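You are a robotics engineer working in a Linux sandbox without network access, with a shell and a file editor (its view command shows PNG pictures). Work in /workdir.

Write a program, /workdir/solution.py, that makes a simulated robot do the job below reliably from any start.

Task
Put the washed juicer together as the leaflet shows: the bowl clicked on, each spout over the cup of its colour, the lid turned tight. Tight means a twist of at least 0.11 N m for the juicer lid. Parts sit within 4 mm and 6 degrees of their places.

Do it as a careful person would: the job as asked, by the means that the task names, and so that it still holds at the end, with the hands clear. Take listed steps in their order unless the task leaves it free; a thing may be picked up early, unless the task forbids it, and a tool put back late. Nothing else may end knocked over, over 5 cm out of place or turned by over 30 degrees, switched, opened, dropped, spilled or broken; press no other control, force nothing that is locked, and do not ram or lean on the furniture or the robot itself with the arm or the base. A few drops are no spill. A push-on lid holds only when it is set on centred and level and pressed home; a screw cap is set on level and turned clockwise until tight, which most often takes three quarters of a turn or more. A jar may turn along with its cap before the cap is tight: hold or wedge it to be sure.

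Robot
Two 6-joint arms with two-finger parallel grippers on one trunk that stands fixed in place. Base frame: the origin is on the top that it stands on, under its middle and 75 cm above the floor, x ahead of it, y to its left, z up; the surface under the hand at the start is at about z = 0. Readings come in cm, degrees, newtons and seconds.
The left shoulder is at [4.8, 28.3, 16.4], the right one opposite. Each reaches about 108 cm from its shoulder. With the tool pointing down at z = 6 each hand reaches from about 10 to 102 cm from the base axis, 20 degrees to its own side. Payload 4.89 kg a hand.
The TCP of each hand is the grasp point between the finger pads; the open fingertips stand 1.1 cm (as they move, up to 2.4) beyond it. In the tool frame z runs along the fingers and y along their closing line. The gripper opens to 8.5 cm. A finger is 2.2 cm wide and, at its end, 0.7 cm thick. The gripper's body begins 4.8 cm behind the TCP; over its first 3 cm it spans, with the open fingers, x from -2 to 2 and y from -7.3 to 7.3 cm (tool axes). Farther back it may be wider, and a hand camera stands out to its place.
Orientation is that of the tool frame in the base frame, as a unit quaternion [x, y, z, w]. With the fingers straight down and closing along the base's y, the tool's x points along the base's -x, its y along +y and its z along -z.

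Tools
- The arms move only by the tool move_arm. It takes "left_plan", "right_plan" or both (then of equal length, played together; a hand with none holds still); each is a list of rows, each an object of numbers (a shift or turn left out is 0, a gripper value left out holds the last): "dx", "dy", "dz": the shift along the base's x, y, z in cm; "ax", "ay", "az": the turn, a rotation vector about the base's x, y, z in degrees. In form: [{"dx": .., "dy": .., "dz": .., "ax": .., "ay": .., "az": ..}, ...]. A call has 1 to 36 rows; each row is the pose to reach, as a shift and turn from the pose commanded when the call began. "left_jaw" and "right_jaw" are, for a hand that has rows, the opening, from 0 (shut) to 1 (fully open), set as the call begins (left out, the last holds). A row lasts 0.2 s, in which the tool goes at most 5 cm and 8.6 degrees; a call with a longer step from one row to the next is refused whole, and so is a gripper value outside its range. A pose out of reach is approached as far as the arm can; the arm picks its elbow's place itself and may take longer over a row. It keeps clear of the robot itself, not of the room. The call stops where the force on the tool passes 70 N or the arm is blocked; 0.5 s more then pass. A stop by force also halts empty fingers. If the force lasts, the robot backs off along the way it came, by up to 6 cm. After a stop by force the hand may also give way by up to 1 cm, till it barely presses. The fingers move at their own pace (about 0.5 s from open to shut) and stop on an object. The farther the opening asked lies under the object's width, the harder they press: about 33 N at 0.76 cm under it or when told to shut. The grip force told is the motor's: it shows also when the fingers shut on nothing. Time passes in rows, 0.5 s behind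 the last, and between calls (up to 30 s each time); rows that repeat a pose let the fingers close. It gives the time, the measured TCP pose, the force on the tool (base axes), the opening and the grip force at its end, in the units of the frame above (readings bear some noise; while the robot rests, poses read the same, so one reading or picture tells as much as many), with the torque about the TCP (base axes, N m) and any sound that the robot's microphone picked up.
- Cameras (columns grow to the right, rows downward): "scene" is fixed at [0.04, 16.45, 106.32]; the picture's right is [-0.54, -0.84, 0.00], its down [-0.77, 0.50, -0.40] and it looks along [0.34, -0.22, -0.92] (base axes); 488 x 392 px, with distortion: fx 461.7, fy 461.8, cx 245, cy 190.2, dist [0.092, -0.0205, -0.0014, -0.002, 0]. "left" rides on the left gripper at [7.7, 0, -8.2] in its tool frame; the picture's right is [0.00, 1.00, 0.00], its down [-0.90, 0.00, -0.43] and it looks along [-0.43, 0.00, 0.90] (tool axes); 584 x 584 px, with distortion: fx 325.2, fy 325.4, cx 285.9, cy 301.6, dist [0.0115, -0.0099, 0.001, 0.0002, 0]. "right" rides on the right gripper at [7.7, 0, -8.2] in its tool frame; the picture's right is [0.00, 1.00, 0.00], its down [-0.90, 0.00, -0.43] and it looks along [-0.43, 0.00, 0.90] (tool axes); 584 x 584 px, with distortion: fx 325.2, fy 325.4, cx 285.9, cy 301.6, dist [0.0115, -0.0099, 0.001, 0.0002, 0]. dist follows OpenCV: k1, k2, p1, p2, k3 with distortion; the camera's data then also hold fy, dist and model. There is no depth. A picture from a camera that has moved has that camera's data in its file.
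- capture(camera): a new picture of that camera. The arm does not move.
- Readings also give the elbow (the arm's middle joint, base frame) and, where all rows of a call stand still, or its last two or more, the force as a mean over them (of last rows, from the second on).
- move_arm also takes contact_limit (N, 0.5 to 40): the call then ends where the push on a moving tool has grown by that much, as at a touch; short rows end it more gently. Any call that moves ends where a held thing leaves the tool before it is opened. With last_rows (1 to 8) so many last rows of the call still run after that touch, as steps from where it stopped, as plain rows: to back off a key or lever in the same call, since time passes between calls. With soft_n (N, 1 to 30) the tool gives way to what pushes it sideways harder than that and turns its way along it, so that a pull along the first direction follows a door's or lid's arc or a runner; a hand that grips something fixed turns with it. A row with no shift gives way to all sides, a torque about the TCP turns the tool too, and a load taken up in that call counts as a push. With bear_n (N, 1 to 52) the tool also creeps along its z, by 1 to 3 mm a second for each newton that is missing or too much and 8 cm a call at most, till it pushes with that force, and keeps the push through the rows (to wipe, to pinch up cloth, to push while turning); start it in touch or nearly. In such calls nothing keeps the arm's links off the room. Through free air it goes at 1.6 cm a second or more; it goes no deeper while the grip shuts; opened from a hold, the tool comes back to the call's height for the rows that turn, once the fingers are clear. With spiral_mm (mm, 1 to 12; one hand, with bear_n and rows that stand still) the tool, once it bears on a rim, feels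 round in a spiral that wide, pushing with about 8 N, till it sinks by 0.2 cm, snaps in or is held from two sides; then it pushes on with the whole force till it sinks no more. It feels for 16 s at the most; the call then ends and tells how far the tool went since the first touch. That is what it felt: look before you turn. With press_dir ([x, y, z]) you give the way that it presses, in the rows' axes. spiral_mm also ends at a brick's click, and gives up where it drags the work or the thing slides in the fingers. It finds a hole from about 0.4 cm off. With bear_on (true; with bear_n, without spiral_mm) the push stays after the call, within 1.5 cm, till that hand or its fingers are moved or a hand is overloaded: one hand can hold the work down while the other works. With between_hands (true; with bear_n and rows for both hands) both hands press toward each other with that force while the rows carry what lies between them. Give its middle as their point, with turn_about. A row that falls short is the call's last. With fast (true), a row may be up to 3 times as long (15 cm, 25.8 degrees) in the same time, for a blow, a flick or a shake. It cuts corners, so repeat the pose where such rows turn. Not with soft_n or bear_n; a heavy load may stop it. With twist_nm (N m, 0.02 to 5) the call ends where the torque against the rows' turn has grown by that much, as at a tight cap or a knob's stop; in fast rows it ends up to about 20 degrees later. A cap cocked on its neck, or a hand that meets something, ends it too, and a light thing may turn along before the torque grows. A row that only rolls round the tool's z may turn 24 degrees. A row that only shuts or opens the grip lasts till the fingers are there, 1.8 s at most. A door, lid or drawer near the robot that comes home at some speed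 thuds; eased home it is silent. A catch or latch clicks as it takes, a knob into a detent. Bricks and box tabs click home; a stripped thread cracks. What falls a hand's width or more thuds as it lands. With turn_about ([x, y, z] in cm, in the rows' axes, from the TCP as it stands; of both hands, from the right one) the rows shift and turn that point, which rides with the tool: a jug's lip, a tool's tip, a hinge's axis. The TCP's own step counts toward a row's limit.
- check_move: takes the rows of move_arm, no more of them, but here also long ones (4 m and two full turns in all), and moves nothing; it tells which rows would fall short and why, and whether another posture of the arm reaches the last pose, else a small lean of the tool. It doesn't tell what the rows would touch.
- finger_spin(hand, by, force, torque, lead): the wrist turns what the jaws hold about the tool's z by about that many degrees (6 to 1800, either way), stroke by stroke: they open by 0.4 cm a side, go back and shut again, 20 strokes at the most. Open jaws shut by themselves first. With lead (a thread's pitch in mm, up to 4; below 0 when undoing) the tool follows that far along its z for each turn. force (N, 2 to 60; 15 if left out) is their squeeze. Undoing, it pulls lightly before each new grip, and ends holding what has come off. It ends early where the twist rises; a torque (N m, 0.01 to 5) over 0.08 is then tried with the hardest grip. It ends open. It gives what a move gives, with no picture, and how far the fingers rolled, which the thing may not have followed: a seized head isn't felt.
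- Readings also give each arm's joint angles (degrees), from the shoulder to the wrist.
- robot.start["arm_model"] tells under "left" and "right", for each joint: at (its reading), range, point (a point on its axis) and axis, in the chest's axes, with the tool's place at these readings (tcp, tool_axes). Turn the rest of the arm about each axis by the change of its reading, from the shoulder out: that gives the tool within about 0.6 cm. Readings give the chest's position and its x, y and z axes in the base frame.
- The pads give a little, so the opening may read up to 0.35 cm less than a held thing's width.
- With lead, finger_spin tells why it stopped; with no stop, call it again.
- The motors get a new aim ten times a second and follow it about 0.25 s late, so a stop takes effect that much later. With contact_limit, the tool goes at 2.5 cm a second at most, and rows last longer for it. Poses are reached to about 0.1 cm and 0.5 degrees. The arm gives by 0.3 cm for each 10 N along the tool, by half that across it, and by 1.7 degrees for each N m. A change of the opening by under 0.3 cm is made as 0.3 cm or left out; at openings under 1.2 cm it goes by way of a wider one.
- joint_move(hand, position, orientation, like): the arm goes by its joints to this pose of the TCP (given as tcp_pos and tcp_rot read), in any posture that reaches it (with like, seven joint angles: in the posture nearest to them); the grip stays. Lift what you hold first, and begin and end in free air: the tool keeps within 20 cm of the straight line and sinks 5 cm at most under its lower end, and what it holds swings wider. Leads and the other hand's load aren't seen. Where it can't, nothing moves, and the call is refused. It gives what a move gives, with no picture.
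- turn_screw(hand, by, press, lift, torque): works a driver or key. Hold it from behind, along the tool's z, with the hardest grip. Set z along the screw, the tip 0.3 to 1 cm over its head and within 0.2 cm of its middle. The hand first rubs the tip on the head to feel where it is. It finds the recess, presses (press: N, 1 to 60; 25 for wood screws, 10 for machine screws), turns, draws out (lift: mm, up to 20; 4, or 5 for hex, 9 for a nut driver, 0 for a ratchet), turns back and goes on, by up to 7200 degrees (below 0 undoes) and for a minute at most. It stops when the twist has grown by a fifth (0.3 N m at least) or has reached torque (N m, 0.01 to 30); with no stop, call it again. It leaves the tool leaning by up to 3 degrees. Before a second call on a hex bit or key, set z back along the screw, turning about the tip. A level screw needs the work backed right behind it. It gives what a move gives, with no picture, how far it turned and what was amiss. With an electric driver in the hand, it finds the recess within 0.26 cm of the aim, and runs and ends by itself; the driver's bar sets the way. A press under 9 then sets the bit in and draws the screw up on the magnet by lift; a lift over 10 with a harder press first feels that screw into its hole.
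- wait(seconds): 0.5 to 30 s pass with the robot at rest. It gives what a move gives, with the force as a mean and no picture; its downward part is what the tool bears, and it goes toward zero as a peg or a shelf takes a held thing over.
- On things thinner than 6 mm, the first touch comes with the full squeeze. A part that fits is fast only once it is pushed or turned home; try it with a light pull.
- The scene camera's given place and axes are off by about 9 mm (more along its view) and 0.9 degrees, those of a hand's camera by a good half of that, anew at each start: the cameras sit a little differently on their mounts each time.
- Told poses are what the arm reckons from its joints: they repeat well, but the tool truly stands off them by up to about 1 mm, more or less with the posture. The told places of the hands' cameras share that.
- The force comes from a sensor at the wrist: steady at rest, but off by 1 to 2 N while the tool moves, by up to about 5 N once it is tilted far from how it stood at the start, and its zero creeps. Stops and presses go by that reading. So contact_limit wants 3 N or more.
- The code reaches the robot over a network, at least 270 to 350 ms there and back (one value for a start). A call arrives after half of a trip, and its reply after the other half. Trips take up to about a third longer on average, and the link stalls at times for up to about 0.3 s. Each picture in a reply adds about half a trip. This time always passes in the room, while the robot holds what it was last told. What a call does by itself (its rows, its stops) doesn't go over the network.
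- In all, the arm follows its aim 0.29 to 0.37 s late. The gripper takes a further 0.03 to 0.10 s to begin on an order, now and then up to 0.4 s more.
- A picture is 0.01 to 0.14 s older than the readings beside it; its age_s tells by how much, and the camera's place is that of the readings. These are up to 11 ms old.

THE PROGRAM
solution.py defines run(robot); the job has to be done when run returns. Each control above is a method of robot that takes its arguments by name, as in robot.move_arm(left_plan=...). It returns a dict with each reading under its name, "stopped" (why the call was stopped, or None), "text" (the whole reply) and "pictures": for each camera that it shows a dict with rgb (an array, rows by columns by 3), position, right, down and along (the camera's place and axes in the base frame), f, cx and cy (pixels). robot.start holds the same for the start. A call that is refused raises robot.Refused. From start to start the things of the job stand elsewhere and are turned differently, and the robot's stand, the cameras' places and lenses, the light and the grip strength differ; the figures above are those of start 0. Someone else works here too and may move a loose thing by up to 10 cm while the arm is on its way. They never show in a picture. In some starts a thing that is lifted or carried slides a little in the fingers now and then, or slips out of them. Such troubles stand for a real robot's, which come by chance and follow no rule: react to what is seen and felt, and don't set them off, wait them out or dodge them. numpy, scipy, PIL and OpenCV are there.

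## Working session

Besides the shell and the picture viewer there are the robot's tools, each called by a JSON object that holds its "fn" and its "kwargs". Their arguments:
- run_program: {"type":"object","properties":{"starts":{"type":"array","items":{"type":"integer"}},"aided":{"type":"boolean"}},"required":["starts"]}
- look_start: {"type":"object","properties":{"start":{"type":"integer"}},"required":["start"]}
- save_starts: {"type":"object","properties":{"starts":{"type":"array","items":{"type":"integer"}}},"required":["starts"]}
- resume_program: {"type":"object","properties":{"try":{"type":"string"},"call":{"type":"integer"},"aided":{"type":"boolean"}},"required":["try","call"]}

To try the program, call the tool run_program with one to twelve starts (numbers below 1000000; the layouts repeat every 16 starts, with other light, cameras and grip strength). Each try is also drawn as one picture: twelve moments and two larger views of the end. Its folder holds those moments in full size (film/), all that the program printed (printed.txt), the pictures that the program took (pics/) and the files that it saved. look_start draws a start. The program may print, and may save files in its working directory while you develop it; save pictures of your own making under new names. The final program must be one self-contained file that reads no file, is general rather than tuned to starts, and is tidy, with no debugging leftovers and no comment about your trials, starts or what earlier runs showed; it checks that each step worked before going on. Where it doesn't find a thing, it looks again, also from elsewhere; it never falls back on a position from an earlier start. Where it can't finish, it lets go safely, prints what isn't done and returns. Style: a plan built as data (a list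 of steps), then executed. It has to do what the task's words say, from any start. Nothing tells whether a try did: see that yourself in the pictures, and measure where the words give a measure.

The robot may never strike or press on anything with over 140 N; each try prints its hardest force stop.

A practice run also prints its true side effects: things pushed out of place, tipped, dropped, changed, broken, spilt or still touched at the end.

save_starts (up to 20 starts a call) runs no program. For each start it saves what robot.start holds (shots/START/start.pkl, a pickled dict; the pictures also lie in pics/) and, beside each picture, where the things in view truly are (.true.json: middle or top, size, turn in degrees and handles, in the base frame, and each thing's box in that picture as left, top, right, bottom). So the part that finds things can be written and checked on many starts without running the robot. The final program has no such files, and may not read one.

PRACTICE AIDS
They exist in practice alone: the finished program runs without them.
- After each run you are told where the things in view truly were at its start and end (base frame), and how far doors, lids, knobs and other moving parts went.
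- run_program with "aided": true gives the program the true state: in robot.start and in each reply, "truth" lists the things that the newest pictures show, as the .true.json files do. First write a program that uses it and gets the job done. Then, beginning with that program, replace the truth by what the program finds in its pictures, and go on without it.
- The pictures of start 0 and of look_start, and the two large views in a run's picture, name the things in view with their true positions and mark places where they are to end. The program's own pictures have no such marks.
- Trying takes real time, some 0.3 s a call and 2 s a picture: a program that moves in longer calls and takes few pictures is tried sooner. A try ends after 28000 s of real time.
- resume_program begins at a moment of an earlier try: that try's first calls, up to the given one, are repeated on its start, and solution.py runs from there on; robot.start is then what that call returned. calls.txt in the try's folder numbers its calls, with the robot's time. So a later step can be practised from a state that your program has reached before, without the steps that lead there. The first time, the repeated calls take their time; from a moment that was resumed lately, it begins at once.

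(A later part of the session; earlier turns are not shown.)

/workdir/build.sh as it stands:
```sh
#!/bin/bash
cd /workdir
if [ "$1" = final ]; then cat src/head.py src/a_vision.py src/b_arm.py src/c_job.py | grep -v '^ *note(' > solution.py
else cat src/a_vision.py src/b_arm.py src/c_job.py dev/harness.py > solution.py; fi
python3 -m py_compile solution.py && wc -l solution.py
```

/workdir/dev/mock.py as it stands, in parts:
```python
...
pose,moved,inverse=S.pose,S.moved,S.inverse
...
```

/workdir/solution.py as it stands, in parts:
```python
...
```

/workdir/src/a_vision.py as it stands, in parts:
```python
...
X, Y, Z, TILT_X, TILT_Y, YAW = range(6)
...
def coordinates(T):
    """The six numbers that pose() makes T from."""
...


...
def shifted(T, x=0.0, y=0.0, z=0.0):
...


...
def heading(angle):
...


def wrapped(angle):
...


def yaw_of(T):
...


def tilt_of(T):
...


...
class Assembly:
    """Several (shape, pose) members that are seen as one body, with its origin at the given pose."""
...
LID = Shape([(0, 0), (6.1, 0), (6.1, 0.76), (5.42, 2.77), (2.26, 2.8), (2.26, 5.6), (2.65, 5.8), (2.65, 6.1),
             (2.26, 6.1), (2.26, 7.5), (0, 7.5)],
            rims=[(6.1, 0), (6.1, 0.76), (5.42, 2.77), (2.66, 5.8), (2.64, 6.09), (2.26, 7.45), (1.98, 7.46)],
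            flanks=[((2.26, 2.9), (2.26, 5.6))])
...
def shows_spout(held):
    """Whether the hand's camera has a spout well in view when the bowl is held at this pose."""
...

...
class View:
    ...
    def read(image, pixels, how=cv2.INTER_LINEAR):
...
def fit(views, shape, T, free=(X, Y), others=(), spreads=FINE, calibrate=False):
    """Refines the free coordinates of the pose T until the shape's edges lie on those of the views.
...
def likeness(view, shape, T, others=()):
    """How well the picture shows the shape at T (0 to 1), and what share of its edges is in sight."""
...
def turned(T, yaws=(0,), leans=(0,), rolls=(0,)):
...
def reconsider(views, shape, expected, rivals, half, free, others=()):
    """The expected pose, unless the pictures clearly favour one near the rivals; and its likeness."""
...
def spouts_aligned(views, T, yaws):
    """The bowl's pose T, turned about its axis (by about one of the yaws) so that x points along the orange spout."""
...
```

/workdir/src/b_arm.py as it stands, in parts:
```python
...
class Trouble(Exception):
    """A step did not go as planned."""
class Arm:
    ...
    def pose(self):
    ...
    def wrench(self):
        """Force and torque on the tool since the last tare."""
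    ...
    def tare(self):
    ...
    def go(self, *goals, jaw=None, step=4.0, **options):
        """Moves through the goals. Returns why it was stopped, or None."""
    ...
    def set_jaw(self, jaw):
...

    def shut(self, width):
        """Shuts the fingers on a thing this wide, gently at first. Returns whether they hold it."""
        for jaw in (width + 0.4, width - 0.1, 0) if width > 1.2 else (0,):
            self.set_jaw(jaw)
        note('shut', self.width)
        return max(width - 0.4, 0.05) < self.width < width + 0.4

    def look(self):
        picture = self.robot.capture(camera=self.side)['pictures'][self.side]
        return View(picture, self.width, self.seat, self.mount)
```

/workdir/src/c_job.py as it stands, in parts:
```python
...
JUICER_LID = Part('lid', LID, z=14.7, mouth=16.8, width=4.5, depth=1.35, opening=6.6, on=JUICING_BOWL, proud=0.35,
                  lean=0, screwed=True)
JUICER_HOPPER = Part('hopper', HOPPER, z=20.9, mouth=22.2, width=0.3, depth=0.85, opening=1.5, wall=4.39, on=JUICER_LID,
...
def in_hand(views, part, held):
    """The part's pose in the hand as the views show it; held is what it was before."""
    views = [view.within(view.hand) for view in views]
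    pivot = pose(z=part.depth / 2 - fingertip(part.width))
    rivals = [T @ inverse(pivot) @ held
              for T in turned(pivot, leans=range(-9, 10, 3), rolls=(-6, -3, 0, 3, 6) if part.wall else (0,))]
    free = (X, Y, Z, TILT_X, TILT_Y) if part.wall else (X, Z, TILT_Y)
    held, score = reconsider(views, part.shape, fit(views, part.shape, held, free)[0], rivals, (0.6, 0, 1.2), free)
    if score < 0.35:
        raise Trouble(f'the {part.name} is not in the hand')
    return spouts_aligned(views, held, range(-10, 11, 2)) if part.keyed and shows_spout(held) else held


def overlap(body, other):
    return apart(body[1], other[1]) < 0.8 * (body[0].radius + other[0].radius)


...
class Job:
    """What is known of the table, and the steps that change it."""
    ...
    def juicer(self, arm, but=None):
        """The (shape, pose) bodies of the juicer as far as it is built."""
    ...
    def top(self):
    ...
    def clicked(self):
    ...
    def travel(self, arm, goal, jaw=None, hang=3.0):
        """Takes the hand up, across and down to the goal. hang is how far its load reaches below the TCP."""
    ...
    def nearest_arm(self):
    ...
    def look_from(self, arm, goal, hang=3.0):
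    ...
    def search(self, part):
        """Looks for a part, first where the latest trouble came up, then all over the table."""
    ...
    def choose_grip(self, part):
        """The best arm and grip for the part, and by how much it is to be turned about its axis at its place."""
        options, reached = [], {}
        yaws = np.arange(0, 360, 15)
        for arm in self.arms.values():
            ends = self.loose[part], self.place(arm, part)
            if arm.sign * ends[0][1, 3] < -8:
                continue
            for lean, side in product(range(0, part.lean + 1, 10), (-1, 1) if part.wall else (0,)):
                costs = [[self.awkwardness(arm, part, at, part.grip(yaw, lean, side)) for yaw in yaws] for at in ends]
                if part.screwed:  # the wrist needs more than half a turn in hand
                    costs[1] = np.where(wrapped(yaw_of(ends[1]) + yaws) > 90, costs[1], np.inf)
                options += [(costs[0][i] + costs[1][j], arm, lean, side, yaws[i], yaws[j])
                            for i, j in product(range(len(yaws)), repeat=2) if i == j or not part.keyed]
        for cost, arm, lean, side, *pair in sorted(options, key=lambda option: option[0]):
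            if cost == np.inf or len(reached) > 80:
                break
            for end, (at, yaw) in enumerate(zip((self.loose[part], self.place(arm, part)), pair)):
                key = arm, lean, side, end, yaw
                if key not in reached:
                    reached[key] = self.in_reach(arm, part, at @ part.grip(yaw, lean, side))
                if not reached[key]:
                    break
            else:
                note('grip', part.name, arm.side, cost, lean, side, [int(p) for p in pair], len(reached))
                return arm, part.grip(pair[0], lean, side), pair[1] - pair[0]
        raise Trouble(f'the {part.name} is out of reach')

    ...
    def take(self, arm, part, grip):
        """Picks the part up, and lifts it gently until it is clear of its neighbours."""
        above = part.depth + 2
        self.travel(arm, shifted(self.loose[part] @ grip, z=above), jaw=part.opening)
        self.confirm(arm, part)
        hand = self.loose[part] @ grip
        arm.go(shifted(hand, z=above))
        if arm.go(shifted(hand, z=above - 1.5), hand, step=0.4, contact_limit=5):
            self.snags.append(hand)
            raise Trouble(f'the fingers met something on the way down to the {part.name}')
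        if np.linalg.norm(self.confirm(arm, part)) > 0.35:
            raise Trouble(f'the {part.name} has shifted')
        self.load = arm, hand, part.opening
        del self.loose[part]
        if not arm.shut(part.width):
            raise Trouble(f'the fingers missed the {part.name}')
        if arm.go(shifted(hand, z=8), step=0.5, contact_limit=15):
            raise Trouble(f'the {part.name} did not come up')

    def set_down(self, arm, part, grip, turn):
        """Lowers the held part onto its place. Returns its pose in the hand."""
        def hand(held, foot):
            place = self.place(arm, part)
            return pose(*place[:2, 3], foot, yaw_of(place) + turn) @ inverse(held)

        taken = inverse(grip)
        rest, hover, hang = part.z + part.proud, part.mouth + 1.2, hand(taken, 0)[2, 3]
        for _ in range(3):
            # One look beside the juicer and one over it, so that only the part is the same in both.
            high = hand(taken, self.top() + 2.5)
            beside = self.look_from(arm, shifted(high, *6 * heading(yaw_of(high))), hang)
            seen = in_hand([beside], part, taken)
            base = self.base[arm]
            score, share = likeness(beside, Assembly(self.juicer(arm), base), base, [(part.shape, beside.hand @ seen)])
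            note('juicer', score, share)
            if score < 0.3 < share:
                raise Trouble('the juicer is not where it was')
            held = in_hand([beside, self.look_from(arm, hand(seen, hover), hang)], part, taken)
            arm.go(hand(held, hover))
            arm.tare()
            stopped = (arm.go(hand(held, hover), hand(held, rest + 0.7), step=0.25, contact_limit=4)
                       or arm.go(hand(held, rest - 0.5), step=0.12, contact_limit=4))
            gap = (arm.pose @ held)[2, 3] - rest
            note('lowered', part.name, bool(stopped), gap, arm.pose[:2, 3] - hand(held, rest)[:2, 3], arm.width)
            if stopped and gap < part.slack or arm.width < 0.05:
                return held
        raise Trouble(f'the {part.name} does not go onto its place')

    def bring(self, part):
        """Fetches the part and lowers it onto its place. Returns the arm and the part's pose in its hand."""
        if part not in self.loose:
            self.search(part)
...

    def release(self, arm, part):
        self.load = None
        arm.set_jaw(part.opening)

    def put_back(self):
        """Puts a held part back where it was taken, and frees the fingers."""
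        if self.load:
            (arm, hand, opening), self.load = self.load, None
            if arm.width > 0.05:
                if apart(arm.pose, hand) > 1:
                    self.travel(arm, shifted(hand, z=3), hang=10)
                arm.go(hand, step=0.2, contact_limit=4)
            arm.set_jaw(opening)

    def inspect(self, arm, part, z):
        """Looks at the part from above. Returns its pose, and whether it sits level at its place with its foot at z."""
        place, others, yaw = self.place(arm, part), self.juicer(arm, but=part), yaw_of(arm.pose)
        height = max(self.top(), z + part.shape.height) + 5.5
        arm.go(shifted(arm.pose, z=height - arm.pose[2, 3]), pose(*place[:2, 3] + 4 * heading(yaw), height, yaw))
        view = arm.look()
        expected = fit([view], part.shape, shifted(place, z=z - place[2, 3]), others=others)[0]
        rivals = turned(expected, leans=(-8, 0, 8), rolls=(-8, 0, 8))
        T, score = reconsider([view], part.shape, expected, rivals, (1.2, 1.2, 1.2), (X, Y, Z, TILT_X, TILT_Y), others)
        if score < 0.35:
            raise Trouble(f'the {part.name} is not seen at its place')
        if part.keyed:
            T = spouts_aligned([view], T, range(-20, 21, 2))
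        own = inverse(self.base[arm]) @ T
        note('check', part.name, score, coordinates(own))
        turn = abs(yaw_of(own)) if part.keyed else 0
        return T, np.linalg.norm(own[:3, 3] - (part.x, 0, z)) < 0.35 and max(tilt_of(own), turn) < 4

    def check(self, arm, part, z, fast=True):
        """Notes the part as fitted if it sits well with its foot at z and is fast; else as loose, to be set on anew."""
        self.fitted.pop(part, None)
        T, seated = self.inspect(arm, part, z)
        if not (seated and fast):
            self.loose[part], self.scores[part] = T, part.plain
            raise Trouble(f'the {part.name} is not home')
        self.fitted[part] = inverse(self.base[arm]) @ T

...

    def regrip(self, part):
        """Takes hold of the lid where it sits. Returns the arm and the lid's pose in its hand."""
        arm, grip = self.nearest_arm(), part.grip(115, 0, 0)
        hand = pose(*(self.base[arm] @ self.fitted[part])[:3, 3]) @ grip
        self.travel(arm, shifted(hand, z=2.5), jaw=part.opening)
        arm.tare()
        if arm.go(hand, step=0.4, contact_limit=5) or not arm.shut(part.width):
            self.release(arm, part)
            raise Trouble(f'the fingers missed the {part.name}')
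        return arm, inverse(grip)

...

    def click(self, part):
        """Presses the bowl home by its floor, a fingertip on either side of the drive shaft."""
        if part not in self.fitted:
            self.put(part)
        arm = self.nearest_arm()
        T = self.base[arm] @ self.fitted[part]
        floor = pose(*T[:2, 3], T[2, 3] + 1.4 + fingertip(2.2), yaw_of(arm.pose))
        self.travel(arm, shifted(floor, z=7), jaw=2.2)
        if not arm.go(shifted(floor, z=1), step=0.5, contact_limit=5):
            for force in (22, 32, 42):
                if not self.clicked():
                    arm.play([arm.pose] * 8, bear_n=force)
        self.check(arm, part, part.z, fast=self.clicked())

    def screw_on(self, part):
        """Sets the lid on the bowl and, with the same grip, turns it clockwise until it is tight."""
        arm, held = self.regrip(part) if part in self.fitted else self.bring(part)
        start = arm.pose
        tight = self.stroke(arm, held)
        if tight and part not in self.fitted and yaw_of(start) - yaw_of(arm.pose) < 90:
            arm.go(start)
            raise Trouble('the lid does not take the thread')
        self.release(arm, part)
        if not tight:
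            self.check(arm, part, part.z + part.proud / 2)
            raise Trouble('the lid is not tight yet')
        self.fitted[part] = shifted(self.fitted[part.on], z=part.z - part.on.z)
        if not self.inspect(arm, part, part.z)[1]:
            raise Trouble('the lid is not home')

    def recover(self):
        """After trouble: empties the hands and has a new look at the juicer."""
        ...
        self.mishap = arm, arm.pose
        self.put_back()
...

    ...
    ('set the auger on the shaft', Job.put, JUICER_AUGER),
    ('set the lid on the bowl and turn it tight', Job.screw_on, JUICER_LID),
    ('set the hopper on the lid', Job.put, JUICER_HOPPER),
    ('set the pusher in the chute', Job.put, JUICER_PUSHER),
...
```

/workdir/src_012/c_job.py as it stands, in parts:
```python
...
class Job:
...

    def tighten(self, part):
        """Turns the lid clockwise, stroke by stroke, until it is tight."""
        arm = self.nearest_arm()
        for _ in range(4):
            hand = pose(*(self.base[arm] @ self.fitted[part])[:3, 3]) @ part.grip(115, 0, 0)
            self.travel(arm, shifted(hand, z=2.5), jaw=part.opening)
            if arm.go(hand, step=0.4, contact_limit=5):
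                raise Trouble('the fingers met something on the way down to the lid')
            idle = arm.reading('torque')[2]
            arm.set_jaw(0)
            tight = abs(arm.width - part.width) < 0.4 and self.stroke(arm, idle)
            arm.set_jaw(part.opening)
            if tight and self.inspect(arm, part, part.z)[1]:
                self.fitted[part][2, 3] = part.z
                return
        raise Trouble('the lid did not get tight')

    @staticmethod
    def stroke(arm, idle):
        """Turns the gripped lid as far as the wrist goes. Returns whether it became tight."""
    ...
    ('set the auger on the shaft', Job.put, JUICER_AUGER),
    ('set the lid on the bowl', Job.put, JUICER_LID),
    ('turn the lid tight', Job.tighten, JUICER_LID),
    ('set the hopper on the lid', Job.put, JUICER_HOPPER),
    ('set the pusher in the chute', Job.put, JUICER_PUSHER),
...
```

View /tmp/a.png

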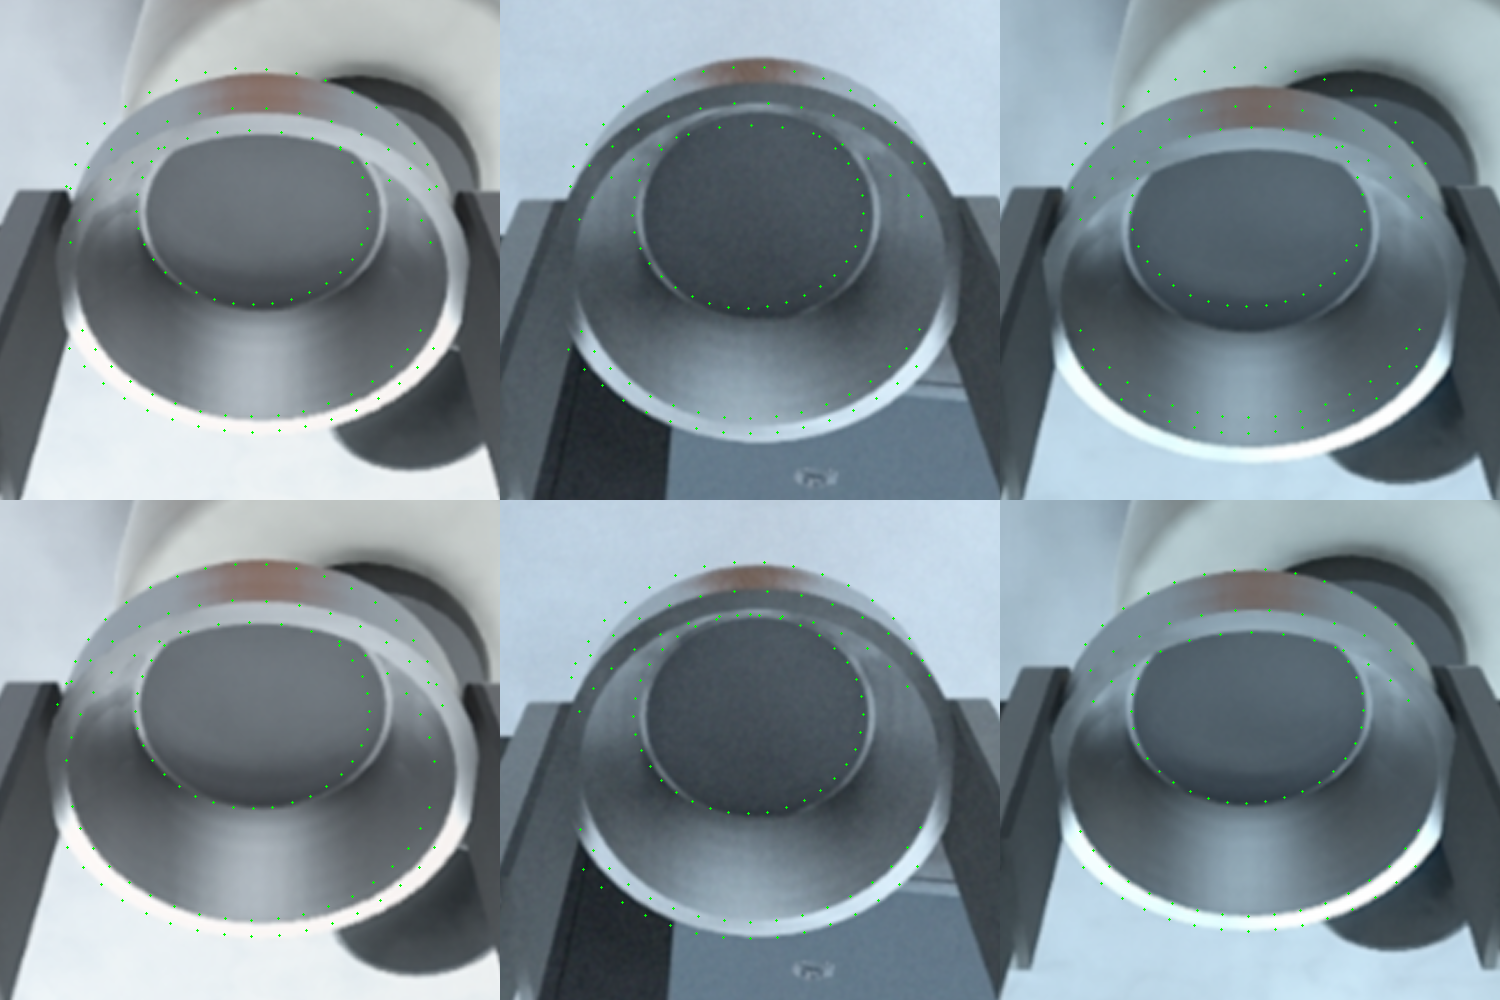

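```bash
cd /workdir; python3 - <<'E'
s=open('src/c_job.py').read()
old=s[s.index("    free = (X, Y, Z, TILT_X, TILT_Y) if part.wall"):s.index("def overlap")]
new='''    free = (X, Y, Z, TILT_X, TILT_Y) if part.wall else (X, Y, Z, TILT_Y)
    held, score = reconsider(views, part.shape, fit(views, part.shape, held, free)[0], rivals, (0.6, 0.2, 1.2), free)
    if score < 0.35:
        raise Trouble(f'the {part.name} is not in the hand')
    if not part.wall:  # the fingers centre it better than the camera sees it
        return shifted(held, y=-held[1, 3])
    return spouts_aligned(views, held, range(-10, 11, 2)) if part.keyed and shows_spout(held) else held


'''
open('src/c_job.py','w').write(s.replace(old,new))
E
cd dev; time python3 t33.py '018_*' '019_*'; grep -B1 '# turn' ../runs/019_start39/trace.txt | grep -v '#' | grep -v '^--' | awk '{print $1,$7,$8,$9,$10,$13}' | tr '\n' ';' | cut -c1-3000
```

```text
pulp cup 15 fit med [-0.01 -0.   -0.02] sd [0.1  0.05 0.03] | nominal med [-0.04 -0.    0.02] sd [0.11 0.05 0.05]
juice cup 15 fit med [-0.01 -0.   -0.01] sd [0.09 0.05 0.02] | nominal med [-0.04 -0.    0.06] sd [0.1  0.05 0.12]
sieve 22 fit med [-0.02  0.02  0.02] sd [0.08 0.05 0.12] | nominal med [-0.06  0.02  0.03] sd [0.11 0.05 0.22]
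     start38 98 fit [-0.01 -0.06 -0.03] nom [ 0.02 -0.06 -0.53] tilt 0.2 true 1 score 0.83
     start33 96 fit [-0.15 -0.04  0.05] nom [-0.16 -0.04 -0.49] tilt 0.2 true 0 score 0.89
     start39 165 fit [-0.09  0.01 -0.55] nom [-0.21  0.01 -0.48] tilt 0.3 true 1 score 0.52
     start39 172 fit [-0.09  0.02 -0.03] nom [-0.27  0.02 -0.51] tilt 2.9 true 3 score 0.72
bowl 15 fit med [-0.04  0.01  0.05] sd [0.09 0.1  0.03] | nominal med [0.   0.03 0.07] sd [0.09 0.05 0.09]
strainer basket 15 fit med [0.   0.04 0.01] sd [0.1  0.09 0.02] | nominal med [-0.01 -0.06  0.03] sd [0.07 0.05 0.12]
     start20 158 fit [0.01 0.29 0.01] nom [-0.1   0.06  0.04] tilt 0.2 true 0 score 0.77
     start37 141 fit [-0.26 -0.08 -0.  ] nom [-0.12 -0.11  0.01] tilt 0.2 true 0 score 0.77
     start44 147 fit [ 0.05 -0.01  0.  ] nom [-0.16 -0.06  0.5 ] tilt 0.1 true 0 score 0.80
auger 15 fit med [-0.01  0.02 -0.03] sd [0.09 0.05 0.06] | nominal med [-0.06  0.02  0.07] sd [0.1  0.05 0.05]
lid 16 fit med [ 0.04 -0.03  0.01] sd [0.07 0.09 0.03] | nominal med [ 0.08 -0.03  0.06] sd [0.09 0.09 0.08]
hopper 14 fit med [-0.04  0.05  0.05] sd [0.1  0.1  0.05] | nominal med [-0.07  0.18  0.24] sd [0.11 0.05 0.09]
pusher 16 fit med [-0.05  0.05  0.05] sd [0.09 0.06 0.07] | nominal med [-0.02  0.05  0.  ] sd [0.08 0.06 0.16]
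     start34 297 fit [ 0.15 -0.16  0.05] nom [-0.03 -0.16  0.55] tilt 0.5 true 2 score 0.49
299 yaw=95.8 F=[1.2, -3.5, 4.3] 0.0];300 yaw=76.1 F=[0.7, -0.2, 0.7] 0.0];301 yaw=73.3 F=[-0.3, -0.9, 5.0] 0.04];302 yaw=70.1 F=[-0.9, -0.2, 4.8] 0.04];303 yaw=67.1 F=[-1.5, -0.2, 4.9] 0.03];304 yaw=64.0 F=[-1.4, -0.3, 5.0] 0.03];305 yaw=61.3 F=[-2.2, -0.3, 4.2] 0.03];306 yaw=58.2 F=[0.4, -2.4, 6.1] 0.03];307 yaw=55.3 F=[0.1, 2.3, 3.1] 0.04];308 yaw=52.0 F=[1.9, 0.1, 6.4] 0.02];309 yaw=49.4 F=[-2.7, 0.7, 4.9] 0.02];310 yaw=46.3 F=[-0.2, -2.0, 6.1] 0.02];311 yaw=43.0 F=[2.7, 1.3, 5.6] 0.02];312 yaw=40.3 F=[0.0, -1.8, 3.7] 0.03];313 yaw=37.0 F=[-3.3, 1.0, 6.3] 0.02];314 yaw=34.0 F=[1.6, 1.8, 4.2] 0.02];315 yaw=31.0 F=[0.5, -0.6, 4.6] 0.02];316 yaw=28.2 F=[0.8, 0.0, 4.6] 0.03];317 yaw=25.0 F=[0.4, -0.8, 4.4] 0.02];318 yaw=22.5 F=[0.3, -0.4, 4.4] 0.02];319 yaw=19.0 F=[0.0, -1.4, 7.0] 0.02];320 yaw=16.4 F=[-1.4, 1.9, 4.5] 0.03];321 yaw=13.1 F=[1.2, -0.7, 7.0] 0.03];322 yaw=10.3 F=[1.5, 0.0, 5.5] 0.02];323 yaw=7.3 F=[-1.5, 1.9, 5.0] 0.01];324 yaw=4.1 F=[0.8, 0.0, 5.4] 0.02];325 yaw=1.0 F=[2.2, -0.3, 4.7] 0.02];326 yaw=-1.8 F=[-2.6, -0.8, 5.0] 0.03];327 yaw=-5.0 F=[1.8, 0.2, 7.5] 0.02];328 yaw=-7.8 F=[-2.7, -1.7, 5.5] 0.03];329 yaw=-10.7 F=[2.2, -0.2, 5.5] 0.02];330 yaw=-13.7 F=[-2.5, 0.3, 5.3] 0.03];331 yaw=-16.9 F=[0.0, 2.4, 5.1] 0.03];332 yaw=-19.8 F=[-0.5, -3.1, 5.7] 0.01];333 yaw=-23.0 F=[0.4, 2.1, 3.3] 0.03];334 yaw=-25.8 F=[-1.9, -0.9, 3.9] 0.03];335 yaw=-28.8 F=[0.8, -2.0, 3.3] 0.03];336 yaw=-32.1 F=[0.2, 2.1, 3.1] 0.02];337 yaw=-34.8 F=[-2.3, -0.9, 4.0] 0.02];338 yaw=-37.8 F=[-1.9, -0.5, 5.5] 0.02];339 yaw=-40.7 F=[1.3, 1.8, 5.6] 0.04];340 yaw=-43.9 F=[-1.5, -0.9, 5.8] 0.01];341 yaw=-46.9 F=[-1.7, -0.9, 6.8] 0.01];342 yaw=-50.0 F=[0.7, 1.1, 5.6] 0.02];343 yaw=-52.7 F=[-1.6, -2.0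, 5.6] 0.02];344 yaw=-55.8 F=[0.4, 0.7, 4.6] 0.03];345 yaw=-58.8 F=[-2.0, -1.5, 7.4] 0.05];346 yaw=-61.9 F=[1.0, 0.2, 4.9] 0.08];347 yaw=-64.7 F=[1.0, 0.0, 5.0] 0.09];348 yaw=-67.5 F=[-1.6, -3.0, 4.8] 0.1];349 yaw=-70.7 F=[-0.6, -0.5, 4.8] 0.14];350 yaw=-73.6 F=[-0.3, 0.4, 4.4] 0.15];351 yaw=-76.2 F=[-2.7, 0.9, 4.6] 0.19];352 yaw=-79.3 F=[-0.7, -1.0, 3.7] 0.2];353 yaw=-82.5 F=[-1.0, -1.3, 6.6] 0.2];354 yaw=-84.7 F=[0.4, -1.2, 4.6] 0.63];
real	0m12.934s
user	0m23.254s
sys	0m1.212s
```

```bash
cd /workdir; grep -n -A1 'JUICER_LID = ' src_012/c_job.py; cp -r src src_019; python3 - <<'E'
s=open('src/c_job.py').read()
def rep(a,b):
    global s
    assert s.count(a)==1,(s.count(a),a); s=s.replace(a,b)
def between(a,b,new):
    global s
    i=s.index(a); j=s.index(b,i); s=s[:i]+new+s[j:]
rep("                  lean=0, screwed=True)","                  slack=0.5, screwed=True)")
rep('''                if part.screwed:  # the wrist needs more than half a turn in hand
                    costs[1] = np.where(wrapped(yaw_of(ends[1]) + yaws) > 90, costs[1], np.inf)
''','')
between("    def set_down(","    def release(",'''    def set_down(self, arm, part, grip, turn):
        """Lowers the held part onto its place."""
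        def hand(held, foot):
            place = self.place(arm, part)
            return pose(*place[:2, 3], foot, yaw_of(place) + turn) @ inverse(held)

        taken = inverse(grip)
        rest, hover, hang = part.z + part.proud, part.mouth + 1.2, hand(taken, 0)[2, 3]
        # The lid is let go just short of its thread: forced onto it, it would unclick the bowl.
        lowest = rest + (0.35 if part.screwed else -0.5)
        for offset in (0, 0.2, -0.2):
            # One look beside the juicer and one over it, so that only the part is the same in both.
            high = hand(taken, self.top() + 2.5)
            beside = self.look_from(arm, shifted(high, *6 * heading(yaw_of(high))), hang)
            seen = in_hand([beside], part, taken)
            base = self.base[arm]
            score, share = likeness(beside, Assembly(self.juicer(arm), base), base, [(part.shape, beside.hand @ seen)])
            note('juicer', score, share)
            if score < 0.3 < share:
                raise Trouble('the juicer is not where it was')
            held = shifted(in_hand([beside, self.look_from(arm, hand(seen, hover), hang)], part, taken), x=offset)
            arm.go(hand(held, hover))
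            arm.tare()
            stopped = (arm.go(hand(held, hover), hand(held, rest + 0.7), step=0.25, contact_limit=4)
                       or arm.go(hand(held, lowest), step=0.12, contact_limit=4))
            gap = (arm.pose @ held)[2, 3] - rest
            note('lowered', part.name, bool(stopped), gap, arm.pose[:2, 3] - hand(held, rest)[:2, 3], arm.width)
            if (stopped or part.screwed) and gap < part.slack or arm.width < 0.05:
                return
        raise Trouble(f'the {part.name} does not go onto its place')

''')
between("    def release(","    def put_back(","")
between("    def inspect(","    def check(",'''    def inspect(self, arm, part, z):
        """Looks at the part from above. Returns its pose, and whether it sits level at its place with its foot at z."""
        place, others, yaw = self.place(arm, part), self.juicer(arm, but=part), yaw_of(arm.pose)
        height = max(self.top(), z + part.shape.height) + 5.5
        views = []
        for aside in (0, 5 * arm.sign):
            arm.go(shifted(arm.pose, z=height - arm.pose[2, 3]), pose(*place[:2, 3], height, yaw) @ pose(4, aside))
            views.append(arm.look())
            T = fit(views, part.shape, shifted(place, z=z - place[2, 3]), others=others)[0]
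            rivals = turned(T, leans=(-8, 0, 8), rolls=(-8, 0, 8))
            T, score = reconsider(views, part.shape, T, rivals, (1.2, 1.2, 1.2), (X, Y, Z, TILT_X, TILT_Y), others)
            if part.keyed:
                T = spouts_aligned(views, T, range(-20, 21, 2))
            own = inverse(self.base[arm]) @ T
            note('check', part.name, score, coordinates(own))
            askew = max(tilt_of(own), abs(yaw_of(own)) * part.keyed)
            if score > 0.35 and np.linalg.norm(own[:3, 3] - (part.x, 0, z)) < 0.35 and askew < 4:
                return T, True
        if score < 0.35:
            raise Trouble(f'the {part.name} is not seen at its place')
        return T, False

''')
between("    def regrip(","    def click(",'''    def regrip(self, arm, part):
        """Takes hold of the lid where it sits. Returns the lid's pose in the hand."""
        grip = part.grip(115, 0, 0)
        hand = pose(*(self.base[arm] @ self.fitted[part])[:3, 3]) @ grip
        self.travel(arm, shifted(hand, z=2.5), jaw=part.opening)
        arm.tare()
        if arm.go(hand, step=0.4, contact_limit=5):
            raise Trouble(f'the fingers met something on the way down to the {part.name}')
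        # A side load unclicks the bowl, so the fingers shut by degrees and the hand gives way to what it feels.
        for play in (0.85, 0.5, 0.18, -0.14):
            arm.set_jaw(part.width + play)
            note('close', arm.width, arm.wrench)
            arm.play([shifted(arm.pose, *0.018 * arm.wrench[:2])] * 2)
        arm.set_jaw(0)
        note('close', arm.width, arm.wrench)
        if not arm.holds(part.width):
            raise Trouble(f'the fingers missed the {part.name}')
        return inverse(grip)

    def stroke(self, arm, held):
        """Turns the gripped lid clockwise as far as the wrist goes. Returns whether it became tight."""
        axis = pose(*moved(held, np.array([0, 0, LID.height]))[:2])

        def turn(angle, **options):
            give = 0.012 * arm.wrench[:2]
            poses = [shifted(arm.pose @ axis @ pose(yaw=-angle * share) @ inverse(axis), *give * share)
                     for share in (0.25, 0.5, 0.75, 1)]
            return arm.play(poses, bear_n=6, **options)['stopped']

        turn(0)
        snug, firm = False, 0
        while yaw_of(arm.pose) > -105 and self.clicked():
            stopped = turn(3) if snug else turn(20, twist_nm=0.06)
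            twist = arm.wrench[5]
            note('turn', arm.wrench)
            firm = firm + 1 if twist > 0.15 else 0
            if snug and twist > 0.3 or firm == 8:
                return True
            snug = stopped or twist > 0.06
        return False

    # ---- the steps

    def put(self, part):
        """Fetches the part and sets it on its place."""
        if part not in self.loose:
            self.search(part)
        arm, grip, turn = self.choose_grip(part)
        self.take(arm, part, grip)
        self.set_down(arm, part, grip, turn)
        self.load = None
        arm.set_jaw(part.opening)
        self.check(arm, part, part.z + part.proud)

''')
between("    def screw_on(","    def recover(",'''    def tighten(self, part):
        """Turns the lid clockwise until it is tight."""
        if not self.clicked():
            raise Trouble('the bowl has come unclicked')
        if part not in self.fitted:
            self.put(part)
        arm = self.nearest_arm()
        try:
            tight = self.stroke(arm, self.regrip(arm, part))
        finally:
            arm.set_jaw(part.opening)
        if not tight:
            self.check(arm, part, part.z + part.proud / 2)
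            raise Trouble('the lid is not tight yet')
        self.fitted[part][2, 3] = part.z
        if not self.inspect(arm, part, part.z)[1]:
            raise Trouble('the lid is not home')

''')
rep("    ('set the lid on the bowl and turn it tight', Job.screw_on, JUICER_LID),\n","    ('set the lid on the bowl', Job.put, JUICER_LID),\n    ('turn the lid tight', Job.tighten, JUICER_LID),\n")
rep('''        if not arm.shut(part.width):
            raise Trouble(f'the fingers missed the {part.name}')
        if arm.go(shifted(hand, z=8)''','''        arm.shut(part.width)
        if not arm.holds(part.width):
            raise Trouble(f'the fingers missed the {part.name}')
        if arm.go(shifted(hand, z=8)''')
open('src/c_job.py','w').write(s)
s=open('src/b_arm.py').read()
between("    def shut(","    def look(",'''    def shut(self, width):
        """Shuts the fingers on a thing this wide, gently at first."""
        for jaw in (width + 0.4, width - 0.1, 0) if width > 1.2 else (0,):
            self.set_jaw(jaw)
        note('shut', self.width)

    def holds(self, width):
        return max(width - 0.4, 0.05) < self.width < width + 0.4

''')
open('src/b_arm.py','w').write(s)
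E
grep -n wrapped src/*.py; ./build.sh; cd dev; ls /tmp/m1 >/dev/null 2>&1 || mkdir /tmp/m1; time MD=/tmp/m1 python3 mock.py 5 2>&1 | tail -5
```

```text
44:JUICER_LID = Part('lid', LID, z=14.7, mouth=16.8, width=4.5, depth=1.35, opening=6.6, on=JUICING_BOWL, proud=0.35)
45-JUICER_HOPPER = Part('hopper', HOPPER, z=20.9, mouth=22.2, width=0.3, depth=0.85, opening=1.5, wall=4.39, on=JUICER_LID)
src/a_vision.py:52:def wrapped(angle):
1152 solution.py
   strainer basket [-2.0000e-02 -9.0000e-02  9.4000e+00  1.0501e+02  0.0000e+00  0.0000e+00]
   auger [-3.000e-02  1.000e-02  9.400e+00  8.962e+01  0.000e+00  0.000e+00]
   lid [ 7.000e-02  4.000e-02  1.470e+01 -8.999e+01  0.000e+00  0.000e+00]
   hopper [ 4.0000e-02 -2.0000e-02  2.0900e+01  1.6566e+02  0.0000e+00  0.0000e+00]
   pusher [ 2.0000e-02 -4.0000e-02  1.7450e+01  1.0462e+02  0.0000e+00  0.0000e+00]
real	0m37.476s
user	0m36.201s
sys	0m1.579s
```

```bash
cd /workdir; python3 - <<'E'
s=open('src/a_vision.py').read()
a='''def wrapped(angle):
    return (angle + 180) % 360 - 180


'''
assert a in s; open('src/a_vision.py','w').write(s.replace(a,''))
E
./build.sh
```

```text
1148 solution.py
```

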